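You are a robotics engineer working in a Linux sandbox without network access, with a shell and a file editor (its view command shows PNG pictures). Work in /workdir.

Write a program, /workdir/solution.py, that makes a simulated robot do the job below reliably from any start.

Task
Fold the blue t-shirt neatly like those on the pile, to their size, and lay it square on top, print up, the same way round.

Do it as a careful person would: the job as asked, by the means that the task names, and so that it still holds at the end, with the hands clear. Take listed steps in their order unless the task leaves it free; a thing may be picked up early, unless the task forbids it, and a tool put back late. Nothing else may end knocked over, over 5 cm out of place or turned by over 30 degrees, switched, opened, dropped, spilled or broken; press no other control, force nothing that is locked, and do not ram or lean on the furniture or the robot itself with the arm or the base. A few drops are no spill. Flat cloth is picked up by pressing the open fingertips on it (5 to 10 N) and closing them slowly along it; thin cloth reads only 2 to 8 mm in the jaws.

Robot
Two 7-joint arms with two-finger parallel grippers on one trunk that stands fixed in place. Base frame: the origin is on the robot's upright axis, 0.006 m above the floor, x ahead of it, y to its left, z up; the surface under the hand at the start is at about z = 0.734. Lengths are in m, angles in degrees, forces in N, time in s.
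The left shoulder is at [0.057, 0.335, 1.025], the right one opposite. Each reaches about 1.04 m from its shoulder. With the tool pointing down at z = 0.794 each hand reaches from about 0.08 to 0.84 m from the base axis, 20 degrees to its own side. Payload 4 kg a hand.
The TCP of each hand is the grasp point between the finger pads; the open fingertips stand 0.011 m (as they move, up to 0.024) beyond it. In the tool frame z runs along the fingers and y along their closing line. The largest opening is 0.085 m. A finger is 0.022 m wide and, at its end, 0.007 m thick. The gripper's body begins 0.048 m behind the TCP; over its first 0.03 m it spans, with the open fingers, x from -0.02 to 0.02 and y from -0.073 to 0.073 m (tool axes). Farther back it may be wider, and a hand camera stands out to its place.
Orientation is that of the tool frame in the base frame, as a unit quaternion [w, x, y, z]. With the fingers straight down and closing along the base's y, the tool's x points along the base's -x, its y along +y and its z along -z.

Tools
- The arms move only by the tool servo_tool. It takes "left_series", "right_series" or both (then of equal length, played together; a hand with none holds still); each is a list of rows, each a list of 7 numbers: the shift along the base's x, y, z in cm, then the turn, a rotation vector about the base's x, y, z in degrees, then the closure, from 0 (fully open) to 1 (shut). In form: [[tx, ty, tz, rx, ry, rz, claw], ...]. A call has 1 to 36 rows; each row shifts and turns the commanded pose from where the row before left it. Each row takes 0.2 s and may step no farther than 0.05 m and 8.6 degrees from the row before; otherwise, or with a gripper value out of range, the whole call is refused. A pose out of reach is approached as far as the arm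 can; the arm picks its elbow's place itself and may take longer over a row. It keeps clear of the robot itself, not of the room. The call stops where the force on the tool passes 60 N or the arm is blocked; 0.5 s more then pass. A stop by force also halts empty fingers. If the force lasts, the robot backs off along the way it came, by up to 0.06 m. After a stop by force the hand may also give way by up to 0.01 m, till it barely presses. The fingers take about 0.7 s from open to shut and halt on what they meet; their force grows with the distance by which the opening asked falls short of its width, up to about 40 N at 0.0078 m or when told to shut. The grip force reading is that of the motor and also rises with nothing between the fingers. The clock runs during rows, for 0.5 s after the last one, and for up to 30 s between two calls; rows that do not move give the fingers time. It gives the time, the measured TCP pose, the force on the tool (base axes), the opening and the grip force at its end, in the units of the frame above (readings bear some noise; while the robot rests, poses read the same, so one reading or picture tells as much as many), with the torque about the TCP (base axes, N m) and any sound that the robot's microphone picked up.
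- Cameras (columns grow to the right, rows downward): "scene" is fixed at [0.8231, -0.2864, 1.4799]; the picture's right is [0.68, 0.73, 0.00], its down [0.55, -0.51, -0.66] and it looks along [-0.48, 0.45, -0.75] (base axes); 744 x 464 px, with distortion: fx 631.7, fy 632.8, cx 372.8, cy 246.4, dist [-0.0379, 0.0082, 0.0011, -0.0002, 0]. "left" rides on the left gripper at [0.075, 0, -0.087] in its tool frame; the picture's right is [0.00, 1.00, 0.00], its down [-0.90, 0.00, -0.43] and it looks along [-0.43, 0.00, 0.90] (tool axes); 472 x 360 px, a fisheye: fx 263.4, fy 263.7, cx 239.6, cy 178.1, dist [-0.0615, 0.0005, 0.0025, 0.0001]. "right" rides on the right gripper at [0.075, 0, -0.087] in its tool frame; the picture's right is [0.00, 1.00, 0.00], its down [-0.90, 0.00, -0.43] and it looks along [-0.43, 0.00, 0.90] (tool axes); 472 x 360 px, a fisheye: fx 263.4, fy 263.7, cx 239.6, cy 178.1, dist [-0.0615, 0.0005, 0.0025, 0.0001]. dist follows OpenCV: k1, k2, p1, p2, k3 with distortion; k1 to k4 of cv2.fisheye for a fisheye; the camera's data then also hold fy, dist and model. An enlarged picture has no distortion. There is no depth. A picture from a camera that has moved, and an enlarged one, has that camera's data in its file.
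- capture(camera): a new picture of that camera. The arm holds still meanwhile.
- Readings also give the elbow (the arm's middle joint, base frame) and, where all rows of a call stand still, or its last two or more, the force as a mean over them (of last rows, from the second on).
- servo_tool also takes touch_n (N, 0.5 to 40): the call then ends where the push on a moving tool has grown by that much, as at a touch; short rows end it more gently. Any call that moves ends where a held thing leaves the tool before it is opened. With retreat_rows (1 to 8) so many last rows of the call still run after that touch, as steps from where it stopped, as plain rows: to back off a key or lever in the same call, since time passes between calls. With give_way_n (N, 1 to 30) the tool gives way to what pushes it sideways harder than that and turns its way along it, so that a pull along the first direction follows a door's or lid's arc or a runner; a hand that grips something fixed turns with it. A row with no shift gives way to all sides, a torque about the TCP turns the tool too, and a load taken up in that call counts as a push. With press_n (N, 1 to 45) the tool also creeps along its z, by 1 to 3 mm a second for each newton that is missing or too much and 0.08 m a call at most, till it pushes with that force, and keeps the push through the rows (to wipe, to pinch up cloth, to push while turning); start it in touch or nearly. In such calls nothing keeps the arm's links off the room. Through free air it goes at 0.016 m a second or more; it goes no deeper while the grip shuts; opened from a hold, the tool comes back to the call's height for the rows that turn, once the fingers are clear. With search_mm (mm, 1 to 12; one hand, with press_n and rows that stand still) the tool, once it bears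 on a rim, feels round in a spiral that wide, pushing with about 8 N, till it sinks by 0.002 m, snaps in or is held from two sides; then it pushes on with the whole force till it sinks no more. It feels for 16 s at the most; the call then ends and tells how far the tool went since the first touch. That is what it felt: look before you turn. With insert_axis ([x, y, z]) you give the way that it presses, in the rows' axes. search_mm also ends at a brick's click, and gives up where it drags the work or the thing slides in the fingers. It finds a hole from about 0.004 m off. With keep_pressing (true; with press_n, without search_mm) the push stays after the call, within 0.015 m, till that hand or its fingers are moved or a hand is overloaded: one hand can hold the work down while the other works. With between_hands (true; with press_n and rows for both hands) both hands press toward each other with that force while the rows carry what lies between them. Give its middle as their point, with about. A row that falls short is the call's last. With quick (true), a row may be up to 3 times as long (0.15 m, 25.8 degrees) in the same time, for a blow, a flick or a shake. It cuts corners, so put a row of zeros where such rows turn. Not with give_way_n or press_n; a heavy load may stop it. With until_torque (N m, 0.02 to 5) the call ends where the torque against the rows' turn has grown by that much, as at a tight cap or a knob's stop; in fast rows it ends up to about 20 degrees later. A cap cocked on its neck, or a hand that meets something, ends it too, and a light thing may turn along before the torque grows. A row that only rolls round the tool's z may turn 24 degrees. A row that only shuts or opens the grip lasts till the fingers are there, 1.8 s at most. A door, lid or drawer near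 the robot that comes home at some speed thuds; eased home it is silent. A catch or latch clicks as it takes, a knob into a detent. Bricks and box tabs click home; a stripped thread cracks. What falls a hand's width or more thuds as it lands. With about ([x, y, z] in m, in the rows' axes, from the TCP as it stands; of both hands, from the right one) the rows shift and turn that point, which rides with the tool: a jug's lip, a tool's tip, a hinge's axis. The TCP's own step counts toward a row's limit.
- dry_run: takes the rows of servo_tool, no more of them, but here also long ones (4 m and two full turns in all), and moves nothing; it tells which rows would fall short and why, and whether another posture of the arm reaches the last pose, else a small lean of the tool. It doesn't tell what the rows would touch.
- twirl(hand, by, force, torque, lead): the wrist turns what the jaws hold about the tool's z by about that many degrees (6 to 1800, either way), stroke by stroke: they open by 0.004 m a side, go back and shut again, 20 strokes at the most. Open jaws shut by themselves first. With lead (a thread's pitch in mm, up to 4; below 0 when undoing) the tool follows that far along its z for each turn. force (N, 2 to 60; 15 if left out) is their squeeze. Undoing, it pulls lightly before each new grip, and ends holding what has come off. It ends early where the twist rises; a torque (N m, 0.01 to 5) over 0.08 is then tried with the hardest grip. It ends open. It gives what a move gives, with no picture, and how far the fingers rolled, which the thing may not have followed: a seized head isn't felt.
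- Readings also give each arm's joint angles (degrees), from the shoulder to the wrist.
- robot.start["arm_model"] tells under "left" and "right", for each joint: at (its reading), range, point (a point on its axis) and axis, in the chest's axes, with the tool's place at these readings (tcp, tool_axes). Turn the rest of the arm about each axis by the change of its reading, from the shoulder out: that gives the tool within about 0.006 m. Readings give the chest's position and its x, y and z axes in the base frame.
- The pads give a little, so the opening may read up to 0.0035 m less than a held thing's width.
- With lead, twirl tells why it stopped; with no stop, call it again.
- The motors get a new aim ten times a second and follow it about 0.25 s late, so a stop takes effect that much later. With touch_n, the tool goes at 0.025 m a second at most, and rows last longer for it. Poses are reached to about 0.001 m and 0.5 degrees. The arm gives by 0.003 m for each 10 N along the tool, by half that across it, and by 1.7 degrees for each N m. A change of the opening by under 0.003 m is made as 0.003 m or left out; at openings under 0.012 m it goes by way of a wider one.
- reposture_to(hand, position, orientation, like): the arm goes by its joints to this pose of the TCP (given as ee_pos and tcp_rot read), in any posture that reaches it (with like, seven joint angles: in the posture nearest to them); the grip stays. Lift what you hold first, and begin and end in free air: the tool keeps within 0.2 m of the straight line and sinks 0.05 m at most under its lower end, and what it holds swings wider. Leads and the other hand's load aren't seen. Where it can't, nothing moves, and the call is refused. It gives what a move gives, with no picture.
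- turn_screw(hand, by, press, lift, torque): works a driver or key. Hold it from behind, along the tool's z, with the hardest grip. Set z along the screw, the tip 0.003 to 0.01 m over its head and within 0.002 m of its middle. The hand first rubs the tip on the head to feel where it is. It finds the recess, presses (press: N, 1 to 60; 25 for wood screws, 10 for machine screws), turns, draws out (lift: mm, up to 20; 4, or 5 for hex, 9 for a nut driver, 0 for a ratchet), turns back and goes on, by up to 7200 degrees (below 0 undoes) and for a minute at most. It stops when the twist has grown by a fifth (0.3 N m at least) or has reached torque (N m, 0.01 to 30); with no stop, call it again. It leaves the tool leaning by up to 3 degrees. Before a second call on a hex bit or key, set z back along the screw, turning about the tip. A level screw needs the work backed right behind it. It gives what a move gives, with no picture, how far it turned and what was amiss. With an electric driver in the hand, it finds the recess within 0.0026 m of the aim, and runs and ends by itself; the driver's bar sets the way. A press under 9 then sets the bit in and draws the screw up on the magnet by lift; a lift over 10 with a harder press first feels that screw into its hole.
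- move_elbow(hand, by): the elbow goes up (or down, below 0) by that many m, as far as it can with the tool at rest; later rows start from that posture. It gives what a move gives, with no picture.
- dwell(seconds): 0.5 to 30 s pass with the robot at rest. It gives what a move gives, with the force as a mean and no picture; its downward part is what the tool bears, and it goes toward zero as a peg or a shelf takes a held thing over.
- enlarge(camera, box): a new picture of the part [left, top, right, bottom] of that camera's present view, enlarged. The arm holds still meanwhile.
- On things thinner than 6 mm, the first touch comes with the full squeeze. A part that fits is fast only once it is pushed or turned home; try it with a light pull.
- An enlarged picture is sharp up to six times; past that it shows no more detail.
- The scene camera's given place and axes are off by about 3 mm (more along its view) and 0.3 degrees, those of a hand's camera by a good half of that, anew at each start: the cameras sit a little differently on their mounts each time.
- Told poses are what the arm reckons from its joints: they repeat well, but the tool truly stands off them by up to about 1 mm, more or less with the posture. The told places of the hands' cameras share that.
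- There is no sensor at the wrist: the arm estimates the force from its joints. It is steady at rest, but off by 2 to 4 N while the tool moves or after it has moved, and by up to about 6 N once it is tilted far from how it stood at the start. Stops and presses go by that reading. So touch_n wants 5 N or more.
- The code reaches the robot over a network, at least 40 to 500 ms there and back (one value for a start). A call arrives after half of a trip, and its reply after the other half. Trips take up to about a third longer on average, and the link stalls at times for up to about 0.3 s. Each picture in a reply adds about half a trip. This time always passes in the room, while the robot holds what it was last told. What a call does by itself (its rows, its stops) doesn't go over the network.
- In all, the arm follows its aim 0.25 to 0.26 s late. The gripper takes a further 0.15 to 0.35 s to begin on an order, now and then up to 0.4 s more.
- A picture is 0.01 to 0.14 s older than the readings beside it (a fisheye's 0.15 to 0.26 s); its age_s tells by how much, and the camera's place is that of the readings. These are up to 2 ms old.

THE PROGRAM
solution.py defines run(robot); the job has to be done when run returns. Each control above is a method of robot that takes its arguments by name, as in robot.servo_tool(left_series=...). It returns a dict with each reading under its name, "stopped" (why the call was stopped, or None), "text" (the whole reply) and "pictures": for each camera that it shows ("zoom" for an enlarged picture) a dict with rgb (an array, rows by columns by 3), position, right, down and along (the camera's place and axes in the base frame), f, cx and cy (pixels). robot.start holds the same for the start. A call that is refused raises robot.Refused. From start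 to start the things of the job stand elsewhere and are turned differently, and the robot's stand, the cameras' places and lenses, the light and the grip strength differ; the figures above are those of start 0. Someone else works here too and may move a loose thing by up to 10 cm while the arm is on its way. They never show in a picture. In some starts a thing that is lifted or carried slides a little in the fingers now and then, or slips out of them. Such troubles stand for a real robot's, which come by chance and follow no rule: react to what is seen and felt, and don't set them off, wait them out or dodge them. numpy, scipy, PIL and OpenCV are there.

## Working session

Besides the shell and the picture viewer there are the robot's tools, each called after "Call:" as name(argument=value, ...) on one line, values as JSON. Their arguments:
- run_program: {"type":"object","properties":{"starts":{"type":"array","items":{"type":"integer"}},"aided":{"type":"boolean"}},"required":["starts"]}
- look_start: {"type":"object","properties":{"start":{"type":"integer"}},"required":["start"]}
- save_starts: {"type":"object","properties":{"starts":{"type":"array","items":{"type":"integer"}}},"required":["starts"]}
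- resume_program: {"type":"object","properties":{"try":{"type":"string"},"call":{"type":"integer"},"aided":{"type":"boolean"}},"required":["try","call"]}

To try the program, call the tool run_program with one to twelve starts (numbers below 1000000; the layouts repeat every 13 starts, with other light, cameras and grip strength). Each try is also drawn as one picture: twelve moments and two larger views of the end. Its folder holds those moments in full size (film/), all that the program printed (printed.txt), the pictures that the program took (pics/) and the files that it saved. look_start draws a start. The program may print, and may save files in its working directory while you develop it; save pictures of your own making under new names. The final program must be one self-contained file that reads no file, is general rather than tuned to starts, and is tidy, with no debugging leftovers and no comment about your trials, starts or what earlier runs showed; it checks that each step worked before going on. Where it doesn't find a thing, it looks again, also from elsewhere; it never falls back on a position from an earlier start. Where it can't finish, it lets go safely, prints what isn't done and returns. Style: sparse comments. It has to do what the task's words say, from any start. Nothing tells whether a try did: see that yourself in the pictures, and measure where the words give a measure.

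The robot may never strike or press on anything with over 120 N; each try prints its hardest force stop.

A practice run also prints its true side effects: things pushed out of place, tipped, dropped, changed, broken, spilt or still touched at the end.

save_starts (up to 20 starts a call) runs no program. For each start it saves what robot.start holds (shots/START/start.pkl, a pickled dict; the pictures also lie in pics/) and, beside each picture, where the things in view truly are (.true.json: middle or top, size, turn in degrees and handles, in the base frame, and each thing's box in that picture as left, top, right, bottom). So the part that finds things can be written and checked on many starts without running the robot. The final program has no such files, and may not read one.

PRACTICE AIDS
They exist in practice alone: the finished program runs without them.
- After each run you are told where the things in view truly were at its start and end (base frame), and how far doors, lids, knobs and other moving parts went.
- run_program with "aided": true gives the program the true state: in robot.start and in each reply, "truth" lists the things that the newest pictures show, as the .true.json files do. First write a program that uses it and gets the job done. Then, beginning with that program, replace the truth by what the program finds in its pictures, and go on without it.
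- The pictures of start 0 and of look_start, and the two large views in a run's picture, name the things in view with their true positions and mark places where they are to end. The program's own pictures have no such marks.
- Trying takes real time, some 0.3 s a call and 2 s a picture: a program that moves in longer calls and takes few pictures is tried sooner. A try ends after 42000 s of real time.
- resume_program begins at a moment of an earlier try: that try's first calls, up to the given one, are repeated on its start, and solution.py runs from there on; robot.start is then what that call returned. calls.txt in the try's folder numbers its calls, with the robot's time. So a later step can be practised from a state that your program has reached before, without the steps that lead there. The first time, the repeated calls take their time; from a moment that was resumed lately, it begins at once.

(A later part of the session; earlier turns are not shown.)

View /workdir/v/m.png

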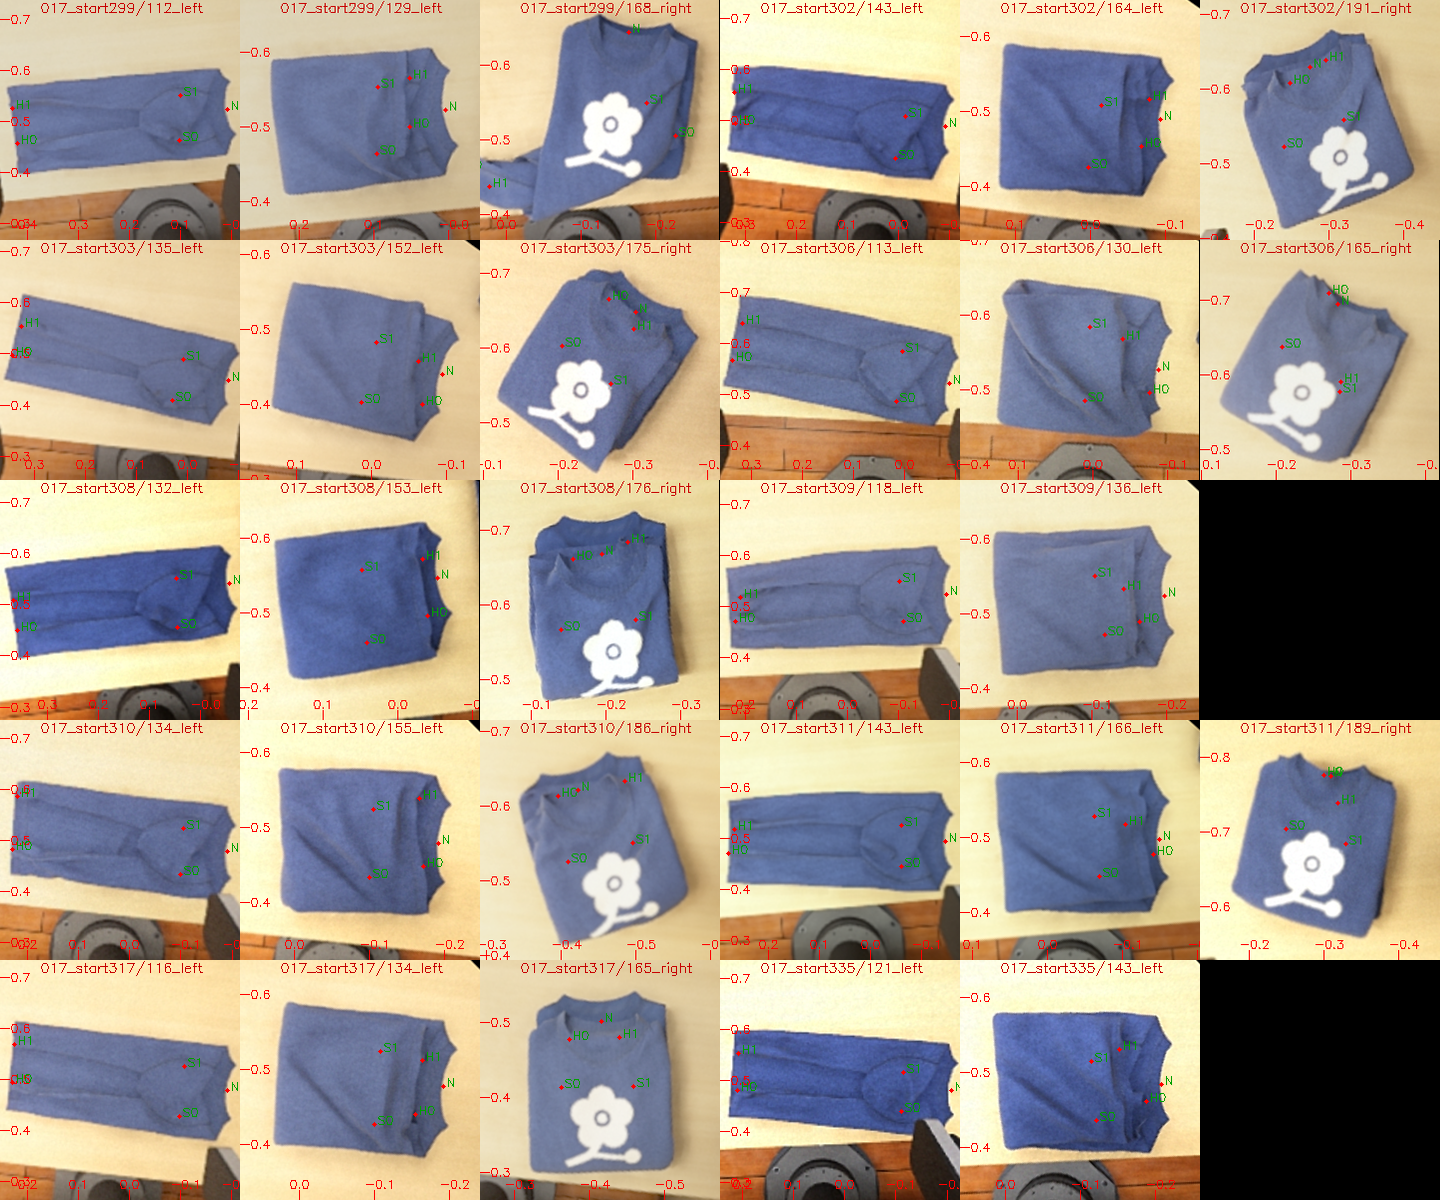

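```bash
cd /workdir && tail -22 runs/017_start309/log.txt | cut -c1-420; echo; tail -18 runs/017_start307/log.txt | cut -c1-420; grep -h "reach" runs/01[3-7]_*/log.txt | cut -c1-400 | head -20
```

```text
         ~~~~~~~~~~^^^^^^^^^^^^^^^^^^^^^
  File "solution.py", line 960, in experiment
    job.stack(P)
    ~~~~~~~~~^^^
  File "solution.py", line 942, in stack
    self.slide(goal, [0, -parcel.width / 2], pile.origin - goal.origin)
    ~~~~~~~~~~^^^^^^^^^^^^^^^^^^^^^^^^^^^^^^^^^^^^^^^^^^^^^^^^^^^^^^^^^
  File "solution.py", line 918, in slide
    self.rig.pinch(steps, 0.35, 0.006)
    ~~~~~~~~~~~~~~^^^^^^^^^^^^^^^^^^^^
  File "solution.py", line 642, in pinch
    self.seize(first, closure, wanted)
    ~~~~~~~~~~^^^^^^^^^^^^^^^^^^^^^^^^
  File "solution.py", line 626, in seize
    self.close_on(steps, closure, 0, V["force"] if wanted > 0.003 else 6)
    ~~~~~~~~~~~~~^^^^^^^^^^^^^^^^^^^^^^^^^^^^^^^^^^^^^^^^^^^^^^^^^^^^^^^^
  File "solution.py", line 612, in close_on
    self.go([self.way(steps, 1, closure, rise, deeper) for rise in (0.04, 0.009, 0.002)])
    ~~~~~~~^^^^^^^^^^^^^^^^^^^^^^^^^^^^^^^^^^^^^^^^^^^^^^^^^^^^^^^^^^^^^^^^^^^^^^^^^^^^^^
  File "solution.py", line 530, in go
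    raise Failure(trouble)
<run_path>.Failure: right hand out of reach, approached as far as the arm can

                ~~~~~~~~~~~^^
  File "solution.py", line 850, in flatten
    last(shirt)
    ~~~~^^^^^^^
  File "solution.py", line 833, in spread_by_side
    self.spread(shirt.world(self.side_grips(shirt, side)), heading(side * shirt.y), ends, self.bench.angle,
    ~~~~~~~~~~~^^^^^^^^^^^^^^^^^^^^^^^^^^^^^^^^^^^^^^^^^^^^^^^^^^^^^^^^^^^^^^^^^^^^^^^^^^^^^^^^^^^^^^^^^^^^
                self.path_over_edge(ends.mean(0), 0.42, 0.22), 15, True)
                ^^^^^^^^^^^^^^^^^^^^^^^^^^^^^^^^^^^^^^^^^^^^^^^^^^^^^^^^
  File "solution.py", line 810, in spread
    rig.follow(steps, 6)
    ~~~~~~~~~~^^^^^^^^^^
  File "solution.py", line 649, in follow
    self.go([self.way(steps, i) for i in indices], speed)
    ~~~~~~~^^^^^^^^^^^^^^^^^^^^^^^^^^^^^^^^^^^^^^^^^^^^^^
  File "solution.py", line 530, in go
    raise Failure(trouble)
<run_path>.Failure: right hand out of reach, approached as far as the arm can
#69 flatten/spread_by_side/spread/follow t=195.0 real=1439 L[ 0.4   -0.103  1.149] F[-2 -1  2] w4.1 g4 q-82,-6 R[0.3   0.177 1.195] F[-2  1  3] w2.7 g3 q-1,-164 e-0.24 stopped in row 10 (left hand): the arm was blocked (arm near the other arm); the commanded pose is now the measured one left hand out of reach, approached as far as the arm can: row 10 (row 10: the arm would meet the other arm; shor
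#96 stack/pinch t=271.8 real=2181 L[0.552 0.053 1.141] F[ 3  2 -5] w65.1 g0 q-10,-49 R[ 0.565 -0.113  1.137] F[-1  1 -2] w64.8 g0 q29,-26 e-0.23 stopped in row 4 (left hand): the arm was blocked (arm near the other arm); the commanded pose is now the measured one left hand out of reach, approached as far as the arm can: row 4 (row 4: the arm would meet the other arm; short by 0.055 m and 3.0 degre
#14  t=54.5 real=37 L[0.452 0.    0.949] F[0 8 0] w34.1 g0 q-63,-152 e-0.25  left hand out of reach, approached as far as the arm can: row 28 (row 28: the arm would meet the other arm; short by 0.005 m and 0.0 degrees)
#21  t=78.5 real=53 L[ 0.525 -0.12   0.85 ] F[-1 -2  1] w34.1 g0 q28,-40 e-0.25  left hand out of reach, approached as far as the arm can: row 22 (row 22: the arm would meet the other arm; short by 0.005 m and 0.0 degrees)
#58 flatten/spread_by_side/spread/follow t=159.2 real=1869 L[0.189 0.361 1.202] F[ 0 -5  1] w3.7 g8 q-3,108 R[0.181 0.038 1.28 ] F[0 4 0] w3.7 g40 q-32,6 e-0.29  right hand out of reach, approached as far as the arm can: row 5 (row 5: the arm would meet the robot's body; short by 0.012 m and 0.0 degrees)
<run_path>.Failure: right hand out of reach, approached as far as the arm can
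#161 stack/slide/pinch/seize/close_on t=382.9 real=4956 R[ 0.622 -0.663  0.865] F[0 0 0] w55.5 g0 q14,47 e-0.58  right hand out of reach, approached as far as the arm can: row 2 (row 2: joint 4 at its end (1 is at the shoulder); short by 0.022 m and 2.0 degrees)
<run_path>.Failure: right hand out of reach, approached as far as the arm can
```

```bash
cd /workdir && cat runs/017_start308/log.txt | cut -c1-210 | tail -95; cat runs/017_start308/printed.txt | head; ls runs/017_start308 runs/017_start308/film
```

```text
#107 fold_sides/fold_side/work/pinch/seize/close_on t=300.4 real=3795 L[0.443 0.367 0.767] F[2 1 6] w41.2 g1 q-1,88 R[0.377 0.063 0.767] F[-1  0  5] w40.9 g0 q-2,45 e-0.11 
#108 fold_sides/fold_side/work/pinch/seize/close_on t=302.5 real=3821 L[0.46  0.369 0.77 ] F[-3  0  6] w3.2 g10 q-1,88 R[0.396 0.066 0.769] F[-2 -1  8] w3.6 g11 q-3,47 e-0.11 
pinch 0 l off 1.8 lean -0 w 3.2 g 10 r off 1.7 lean 1 w 3.6 g 11
#109 fold_sides/fold_side/work/follow t=307.0 real=3889 L[0.444 0.342 0.775] F[1 0 1] w3.2 g9 q-1,87 R[0.55  0.051 0.775] F[ 2 -1  3] w3.2 g27 q-6,63 e-0.13 
#110 fold_sides/fold_side/work/release t=309.2 real=3925 L[0.478 0.346 0.783] F[ 0  2 -2] w27.2 g0 q-1,87 R[0.583 0.052 0.78 ] F[ 2 -2  3] w27.2 g0 q-6,64 e-0.13 
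#111 fold_sides/fold_side/work/release t=311.2 real=3934 L[0.479 0.346 0.914] F[ 1  0 -1] w30.1 g0 q-1,87 R[0.58  0.053 0.916] F[ 1 -2  2] w30.4 g0 q-6,62 e-0.15 
#112 fold_sides/fold_side/work/park/travel t=314.8 real=3937 L[0.488 0.175 1.268] F[ 2  0 -2] w85.1 g0 q7,-23 R[ 0.5   -0.155  1.267] F[-3 -2 -1] w85.1 g0 q15,-25 e-0.30 
#113 cap left fold_sides/find/view ([[0.448, 0.36, 0.756], [0.626, 0.386, 0.755], [0.761, 0.068, 0.755], [0.567, 0.046, 0.759]], [0.539, -0.054, 0.745], 0.77)
crease [-0.002  0.002  2.177 -0.091 -0.097]
work 10 
 left 99(-1,5) 99(-1,7) 99(2,6) 99(7,7) 99(12,9) 100(17,13) 101(25,15) 101(27,13) 101(25,13) 101(21,16) 
 right 255(11,21) 255(6,22) 254(6,17) 254(10,14) 254(15,12) 254(21,10) 254(27,7) 255(33,10) 255(32,12) 255(31,11)
#114 fold_sides/fold_side/work/pinch/travel t=320.9 real=3943 L[0.632 0.366 0.908] F[ 2  2 -1] w41.2 g0 q-0,80 R[0.756 0.063 0.904] F[-1 -2  0] w40.9 g0 q-5,53 e-0.18 
#115 fold_sides/fold_side/work/pinch/seize/close_on t=323.8 real=3975 L[0.633 0.365 0.768] F[ 2 -1  3] w41.2 g0 q2,77 R[0.758 0.063 0.769] F[-1  0  2] w40.9 g0 q-7,57 e-0.18 
#116 fold_sides/fold_side/work/pinch/seize/close_on t=325.5 real=4010 L[0.633 0.365 0.768] F[ 1 -1  6] w41.6 g1 q2,77 R[0.758 0.063 0.769] F[-2  0  6] w41.2 g1 q-7,57 e-0.18 
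#117 fold_sides/fold_side/work/pinch/seize/close_on t=327.6 real=4061 L[0.616 0.363 0.77 ] F[4 1 7] w3.2 g27 q2,76 R[0.74  0.069 0.771] F[ 1 -3  8] w2.9 g5 q-7,57 e-0.19 
pinch 0 l off 1.4 lean -7 w 3.2 g 27 r off 1.0 lean 23 w 2.9 g 5
#118 fold_sides/fold_side/work/pinch/seize t=329.6 real=4110 R[0.749 0.065 0.803] F[-1  0  0] w25.6 g0 q-7,56 e-0.19 
#119 fold_sides/fold_side/work/pinch/seize/close_on t=331.1 real=4145 R[0.756 0.064 0.769] F[-2  0  8] w44.8 g0 q-7,57 e-0.19 
#120 fold_sides/fold_side/work/pinch/seize/close_on t=332.9 real=4183 R[0.756 0.064 0.768] F[-2  0  9] w45.2 g1 q-7,57 e-0.19 
#121 fold_sides/fold_side/work/pinch/seize/close_on t=335.5 real=4236 R[0.735 0.07  0.771] F[ 0 -2  8] w2.9 g4 q-7,56 e-0.18 
pinch 0.004 r off 1.0 lean 23 w 2.9 g 4
#122 fold_sides/fold_side/work/pinch/seize t=337.4 real=4287 R[0.748 0.065 0.802] F[0 0 1] w25.6 g0 q-7,56 e-0.19 
#123 fold_sides/fold_side/work/pinch/seize/close_on t=338.9 real=4327 R[0.752 0.065 0.768] F[ 0 -1  8] w50.0 g0 q-8,57 e-0.19 
#124 fold_sides/fold_side/work/pinch/seize/close_on t=340.6 real=4368 R[0.753 0.065 0.768] F[ 0 -1  9] w50.4 g2 q-8,57 e-0.19 
#125 fold_sides/fold_side/work/pinch/seize/close_on t=342.8 real=4428 R[0.731 0.072 0.771] F[ 0 -1  8] w2.9 g7 q-8,56 e-0.18 
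pinch 0.009 r off 1.4 lean 23 w 2.9 g 7
#126 fold_sides/fold_side/work/follow t=346.8 real=4575 L[0.523 0.348 0.775] F[ 1  1 -2] w3.2 g26 q33,52 R[0.484 0.037 0.773] F[-2 -1  0] w2.9 g8 q30,15 e-0.03 
#127 fold_sides/fold_side/work/release t=349.0 real=4646 L[0.488 0.344 0.782] F[1 0 0] w27.2 g0 q34,52 R[0.449 0.032 0.781] F[-1 -1 -1] w27.5 g0 q30,15 e-0.04 
#128 fold_sides/fold_side/work/release t=351.1 real=4677 L[0.49  0.342 0.914] F[0 1 0] w30.1 g0 q39,56 R[0.45  0.032 0.91 ] F[-2 -1  0] w30.8 g0 q34,19 e-0.14 
#129 fold_sides/fold_side/work/park/travel t=354.2 real=4680 L[0.49  0.175 1.269] F[ 0  1 -1] w85.1 g0 q54,-14 R[ 0.5   -0.154  1.27 ] F[-1 -1 -1] w85.1 g0 q61,-17 e-0.25 
#130 fold_sides/fold_side/work/park/raise_elbow/reposture t=357.7 real=4682 L[0.491 0.175 1.269] F[ 0  0 -2] w85.1 g0 q2,-23 e-0.25 
#131 fold_sides/fold_side/work/park/raise_elbow/reposture t=361.5 real=4685 R[ 0.5   -0.154  1.27 ] F[-1 -3 -1] w85.1 g0 q1,-27 e-0.30 
#132 cap left fold_in_half/find/view ([[0.45, 0.358, 0.755], [0.509, 0.367, 0.757], [0.455, 0.045, 0.757], [0.552, 0.047, 0.759]], [0.541, -0.056, 0.745], 0.51)
strip -0.002 0.435 [ 0.093 -0.085] [ 0.088 -0.094] [ 0.079 -0.101]
work 26 
 left 186(0,-4) 186(0,-5) 186(1,-7) 186(-0,-7) 186(-1,-6) 186(-3,-1) 186(-3,3) 186(-3,6) 186(-3,7) 186(-2,7) 186(0,8) 
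 right 221(10,9) 222(10,5) 222(10,6) 216(10,7) 205(10,10) 190(10,11) 177(9,12) 167(9,11) 161(7,10) 161(7,9) 161(9,10)
#133 fold_in_half/work/pinch/travel t=366.7 real=4691 L[0.559 0.374 1.008] F[ 1  1 -2] w42.8 g0 q10,6 R[0.406 0.347 0.868] F[-1  0  0] w43.2 g0 q-12,-28 e0.01 
#134 fold_in_half/work/pinch t=367.8 real=4692 L[0.56  0.375 1.008] F[ 2  2 -2] w42.8 g0 q10,7 e0.01 
#135 fold_in_half/work/pinch/seize/close_on t=369.6 real=4705 R[0.406 0.348 0.771] F[ 0 -1  0] w43.2 g0 q-11,-28 e0.03 
#136 fold_in_half/work/pinch/seize/close_on t=371.3 real=4754 R[0.406 0.349 0.768] F[-1 -2  5] w43.6 g2 q-11,-28 e0.03 
#137 fold_in_half/work/pinch/seize/close_on t=373.4 real=4824 R[0.419 0.335 0.771] F[-2  1  8] w4.0 g27 q-11,-28 e0.02 
pinch 0 r off 0.1 lean 10 w 4.0 g 27
#138 fold_in_half/work/pinch t=374.7 real=4871 R[0.42  0.332 0.772] F[-2  0  2] w4.0 g27 q-11,-28 e0.02 
#139 fold_in_half/work/pinch/seize/close_on t=377.0 real=4949 L[0.559 0.376 0.771] F[ 1  1 -1] w42.8 g0 q4,16 e0.02 
#140 fold_in_half/work/pinch/seize/close_on t=378.7 real=5012 L[0.559 0.376 0.768] F[-2  2  6] w43.6 g1 q4,16 e0.02 
#141 fold_in_half/work/pinch/seize/close_on t=380.8 real=5095 L[0.563 0.357 0.77 ] F[-2  4 11] w3.6 g9 q4,14 e0.02 
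pinch 0 l off -0.5 lean -0 w 3.6 g 9
#142 fold_in_half/work/pinch/seize t=382.8 real=5169 L[0.56  0.367 0.806] F[ 0  0 -1] w25.6 g0 q5,14 e0.02 
#143 fold_in_half/work/pinch/seize/close_on t=384.3 real=5222 L[0.559 0.374 0.768] F[1 2 3] w46.8 g1 q4,15 e0.02 
#144 fold_in_half/work/pinch/seize/close_on t=386.0 real=5281 L[0.559 0.375 0.767] F[-1  2  9] w47.5 g2 q4,15 e0.02 
#145 fold_in_half/work/pinch/seize/close_on t=388.1 real=5379 L[0.564 0.351 0.77 ] F[-3  3 13] w4.3 g16 q4,14 e0.02 
pinch 0.004 l off -0.7 lean -0 w 4.3 g 16
#146 fold_in_half/work/follow t=392.9 real=5592 L[0.6   0.002 0.779] F[1 1 0] w4.0 g26 q10,-35 R[ 0.458 -0.024  0.778] F[ 0 -1  2] w4.0 g26 q-6,-52 e-0.20 
#147 fold_in_half/work/release t=395.8 real=5718 L[ 0.603 -0.032  0.781] F[ 2  1 -1] w27.2 g0 q11,-38 R[ 0.443 -0.054  0.78 ] F[ 0 -2  1] w26.8 g0 q-6,-50 e-0.21 
#148 fold_in_half/work/release t=397.8 real=5764 L[ 0.602 -0.033  0.919] F[1 1 0] w30.1 g0 q12,-38 R[ 0.442 -0.055  0.917] F[-1  0  1] w30.1 g0 q-8,-52 e-0.26 
#149 fold_in_half/work/park/travel t=400.3 real=5767 L[0.49  0.175 1.27 ] F[ 0  2 -3] w85.1 g0 q14,-22 R[ 0.5   -0.155  1.27 ] F[-2 -2 -1] w84.8 g0 q-5,-28 e-0.31 
#150 step_aside/travel t=402.5 real=5768 L[0.49  0.175 1.269] F[ 0  2 -1] w85.1 g0 q14,-22 R[ 0.549 -0.35   1.25 ] F[-1 -1 -1] w84.8 g0 q9,12 e-0.34 
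#151 look/travel t=404.6 real=5770 L[0.471 0.076 1.055] F[ 2  1 -1] w85.1 g0 q9,3 R[ 0.55 -0.35  1.25] F[-1 -2 -1] w84.8 g0 q9,11 e-0.34 
#152 look t=406.0 real=5771 e-0.34 
#153 cap left look/view ([[0.496, -0.039, 0.75], [0.572, -0.033, 0.748], [0.46, 0.042, 0.758], [0.558, 0.048, 0.756]], [0.547, -0.053, 0.745], 0.28)
parcel [0.001 0.   ] -0.4 [0.227 0.189 0.918]
#154 stack/step_aside/travel t=410.9 real=5775 L[0.551 0.548 1.25 ] F[ 1  2 -2] w85.1 g0 q35,40 R[ 0.55 -0.35  1.25] F[-3 -2 -1] w84.8 g0 q9,11 e-0.34 
#155 stack/locate_pile/look/travel t=413.8 real=5777 L[0.551 0.548 1.25 ] F[ 1  1 -1] w85.1 g0 q35,40 R[ 0.559 -0.214  1.067] F[-2 -1  1] w84.8 g0 q1,1 e-0.31 
#156 stack/locate_pile/look t=415.2 real=5778 e-0.31 
#157 cap right stack/locate_pile/look/view ([[0.496, -0.039, 0.75], [0.572, -0.033, 0.748], [0.46, 0.042, 0.758], [0.558, 0.048, 0.756]], [0.547, -0.053, 0.745], 0.28)
pile [ 0.036  0.613 -0.199  6.552  0.225  0.183]
#158 stack/park/travel t=419.0 real=5781 L[0.491 0.176 1.269] F[ 0  0 -1] w85.1 g0 q14,-21 R[ 0.5   -0.156  1.27 ] F[-1 -2  0] w84.8 g0 q-1,-28 e-0.31 
stack 0 16 
 left 187(1,5) 187(-1,8) 189(10,-0) 188(7,-4) 188(6,-5) 189(6,-5) 157(5,-3) 125(7,-2) 93(11,-3) 94(13,-2) 94(10,-2) 94(8,-1) 94(9,0) 94(8,-2) 94(15,-4) 94(21,-5) 
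 right 190(-2,7) 190(-1,7) 190(-2,8) 190(-5,10) 190(-5,12) 190(-4,15) 159(-3,9) 128(-4,5) 98(-6,4) 98(-7,3) 98(-12,2) 97(-16,1) 98(-18,0) 98(-15,0) 98(-6,1) 98(0,1)
#159 stack/pinch/travel t=422.8 real=5784 L[ 0.458 -0.056  0.866] F[ 1  0 -1] w58.3 g0 q9,-50 R[ 0.604 -0.036  1.008] F[-1  0  1] w58.0 g0 q-6,-17 e-0.22 
#160 stack/pinch t=423.9 real=5785 R[ 0.604 -0.035  1.008] F[0 0 0] w58.0 g0 q-5,-17 e-0.22 
#161 stack/pinch/seize/close_on t=425.7 real=5802 L[ 0.459 -0.058  0.769] F[1 0 0] w58.3 g0 q9,-51 e-0.22 
#162 stack/pinch/seize/close_on t=427.4 real=5863 L[ 0.459 -0.059  0.767] F[0 2 6] w59.2 g1 q9,-51 e-0.22 
#163 stack/pinch/seize/close_on t=430.2 real=5993 L[ 0.457 -0.029  0.773] F[ 0  1 16] w5.6 g18 q9,-50 e-0.22 
pinch 0 l off -0.4 lean 0 w 5.6 g 18
#164 stack/pinch t=431.8 real=6061 L[ 0.451 -0.025  0.776] F[1 2 8] w5.2 g16 q12,-54 e-0.22 
#165 stack/pinch/seize/close_on t=434.1 real=6154 R[ 0.604 -0.036  0.768] F[1 0 4] w58.3 g0 q-6,-13 e-0.20 
#166 stack/pinch/seize/close_on t=435.8 real=6228 R[ 0.604 -0.036  0.766] F[1 0 5] w58.3 g0 q-6,-13 e-0.20 
#167 stack/pinch/seize/close_on t=437.9 real=6323 R[ 0.602 -0.007  0.773] F[-2 -5 13] w6.5 g27 q-6,-15 e-0.19 
pinch 0 r off -0.6 lean -0 w 6.5 g 27
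#168 stack/follow t=443.1 real=6519 L[ 0.444 -0.143  1.029] F[ 1  2 -2] w4.0 g27 q-13,26 R[ 0.467 -0.293  1.032] F[ 0 -1  1] w5.6 g27 q16,-78 e-0.30 
#169 stack/follow t=446.9 real=6640 L[ 0.644 -0.12   0.821] F[-2  0  2] w4.0 g27 q-13,42 R[ 0.671 -0.268  0.818] F[-2 -2  8] w5.9 g27 q14,-83 e-0.28 
#170 stack/release t=450.0 real=6715 L[ 0.699 -0.112  0.822] F[ 1  1 -2] w27.2 g0 q-11,44 R[ 0.724 -0.262  0.816] F[ 1 -1  2] w27.2 g0 q14,-83 e-0.28 
#171 stack/release t=452.5 real=6717 L[ 0.696 -0.112  0.955] F[ 2  1 -2] w30.1 g0 q-10,44 R[ 0.721 -0.262  0.955] F[ 0 -2  1] w30.1 g0 q15,-83 e-0.28 
#172 stack/park/travel t=456.9 real=6720 L[0.49  0.176 1.27 ] F[-1  0  0] w84.8 g0 q4,-23 R[ 0.501 -0.155  1.27 ] F[-3  0 -1] w85.1 g0 q0,-27 e-0.31 
#173 stack/step_aside/travel t=459.9 real=6722 L[0.55  0.549 1.251] F[ 0  2 -1] w84.8 g0 q24,38 R[ 0.5   -0.155  1.27 ] F[-3  1 -1] w85.1 g0 q0,-27 e-0.31 
#174 look/travel t=462.8 real=6724 L[0.549 0.551 1.25 ] F[ 0  2 -1] w84.8 g0 q24,38 R[ 0.559 -0.212  1.093] F[-2 -1  0] w85.1 g0 q2,1 e-0.30 
#175 look t=464.1 real=6725 e-0.31 
#176 cap right look/view ([[0.662, -0.157, 0.794], [0.685, -0.23, 0.802], [0.567, -0.141, 0.795], [0.581, -0.241, 0.798]], [0.669, -0.195, 0.795], 0.27)
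#177 park/travel t=467.8 real=6729 L[0.49  0.177 1.271] F[ 1  0 -2] w84.8 g0 q2,-23 R[ 0.502 -0.155  1.271] F[-1 -2 -2] w85.1 g0 q-0,-27 e-0.30 
#178 cap left view ([[0.662, -0.157, 0.794], [0.685, -0.23, 0.802], [0.567, -0.141, 0.795], [0.581, -0.241, 0.798]], [0.669, -0.195, 0.795], 0.27)
#179 cap scene view ([[0.662, -0.157, 0.794], [0.685, -0.23, 0.802], [0.567, -0.141, 0.795], [0.581, -0.241, 0.798]], [0.669, -0.195, 0.795], 0.27)
runs/017_start308:
calls.txt
caps
film
film.png
log.txt
pics
printed.txt
solution.py

runs/017_start308/film:
00_0s.png
01_29s.png
02_57s.png
03_82s.png
04_108s.png
05_142s.png
06_169s.png
07_215s.png
08_271s.png
09_339s.png
10_419s.png
11_469s.png
```

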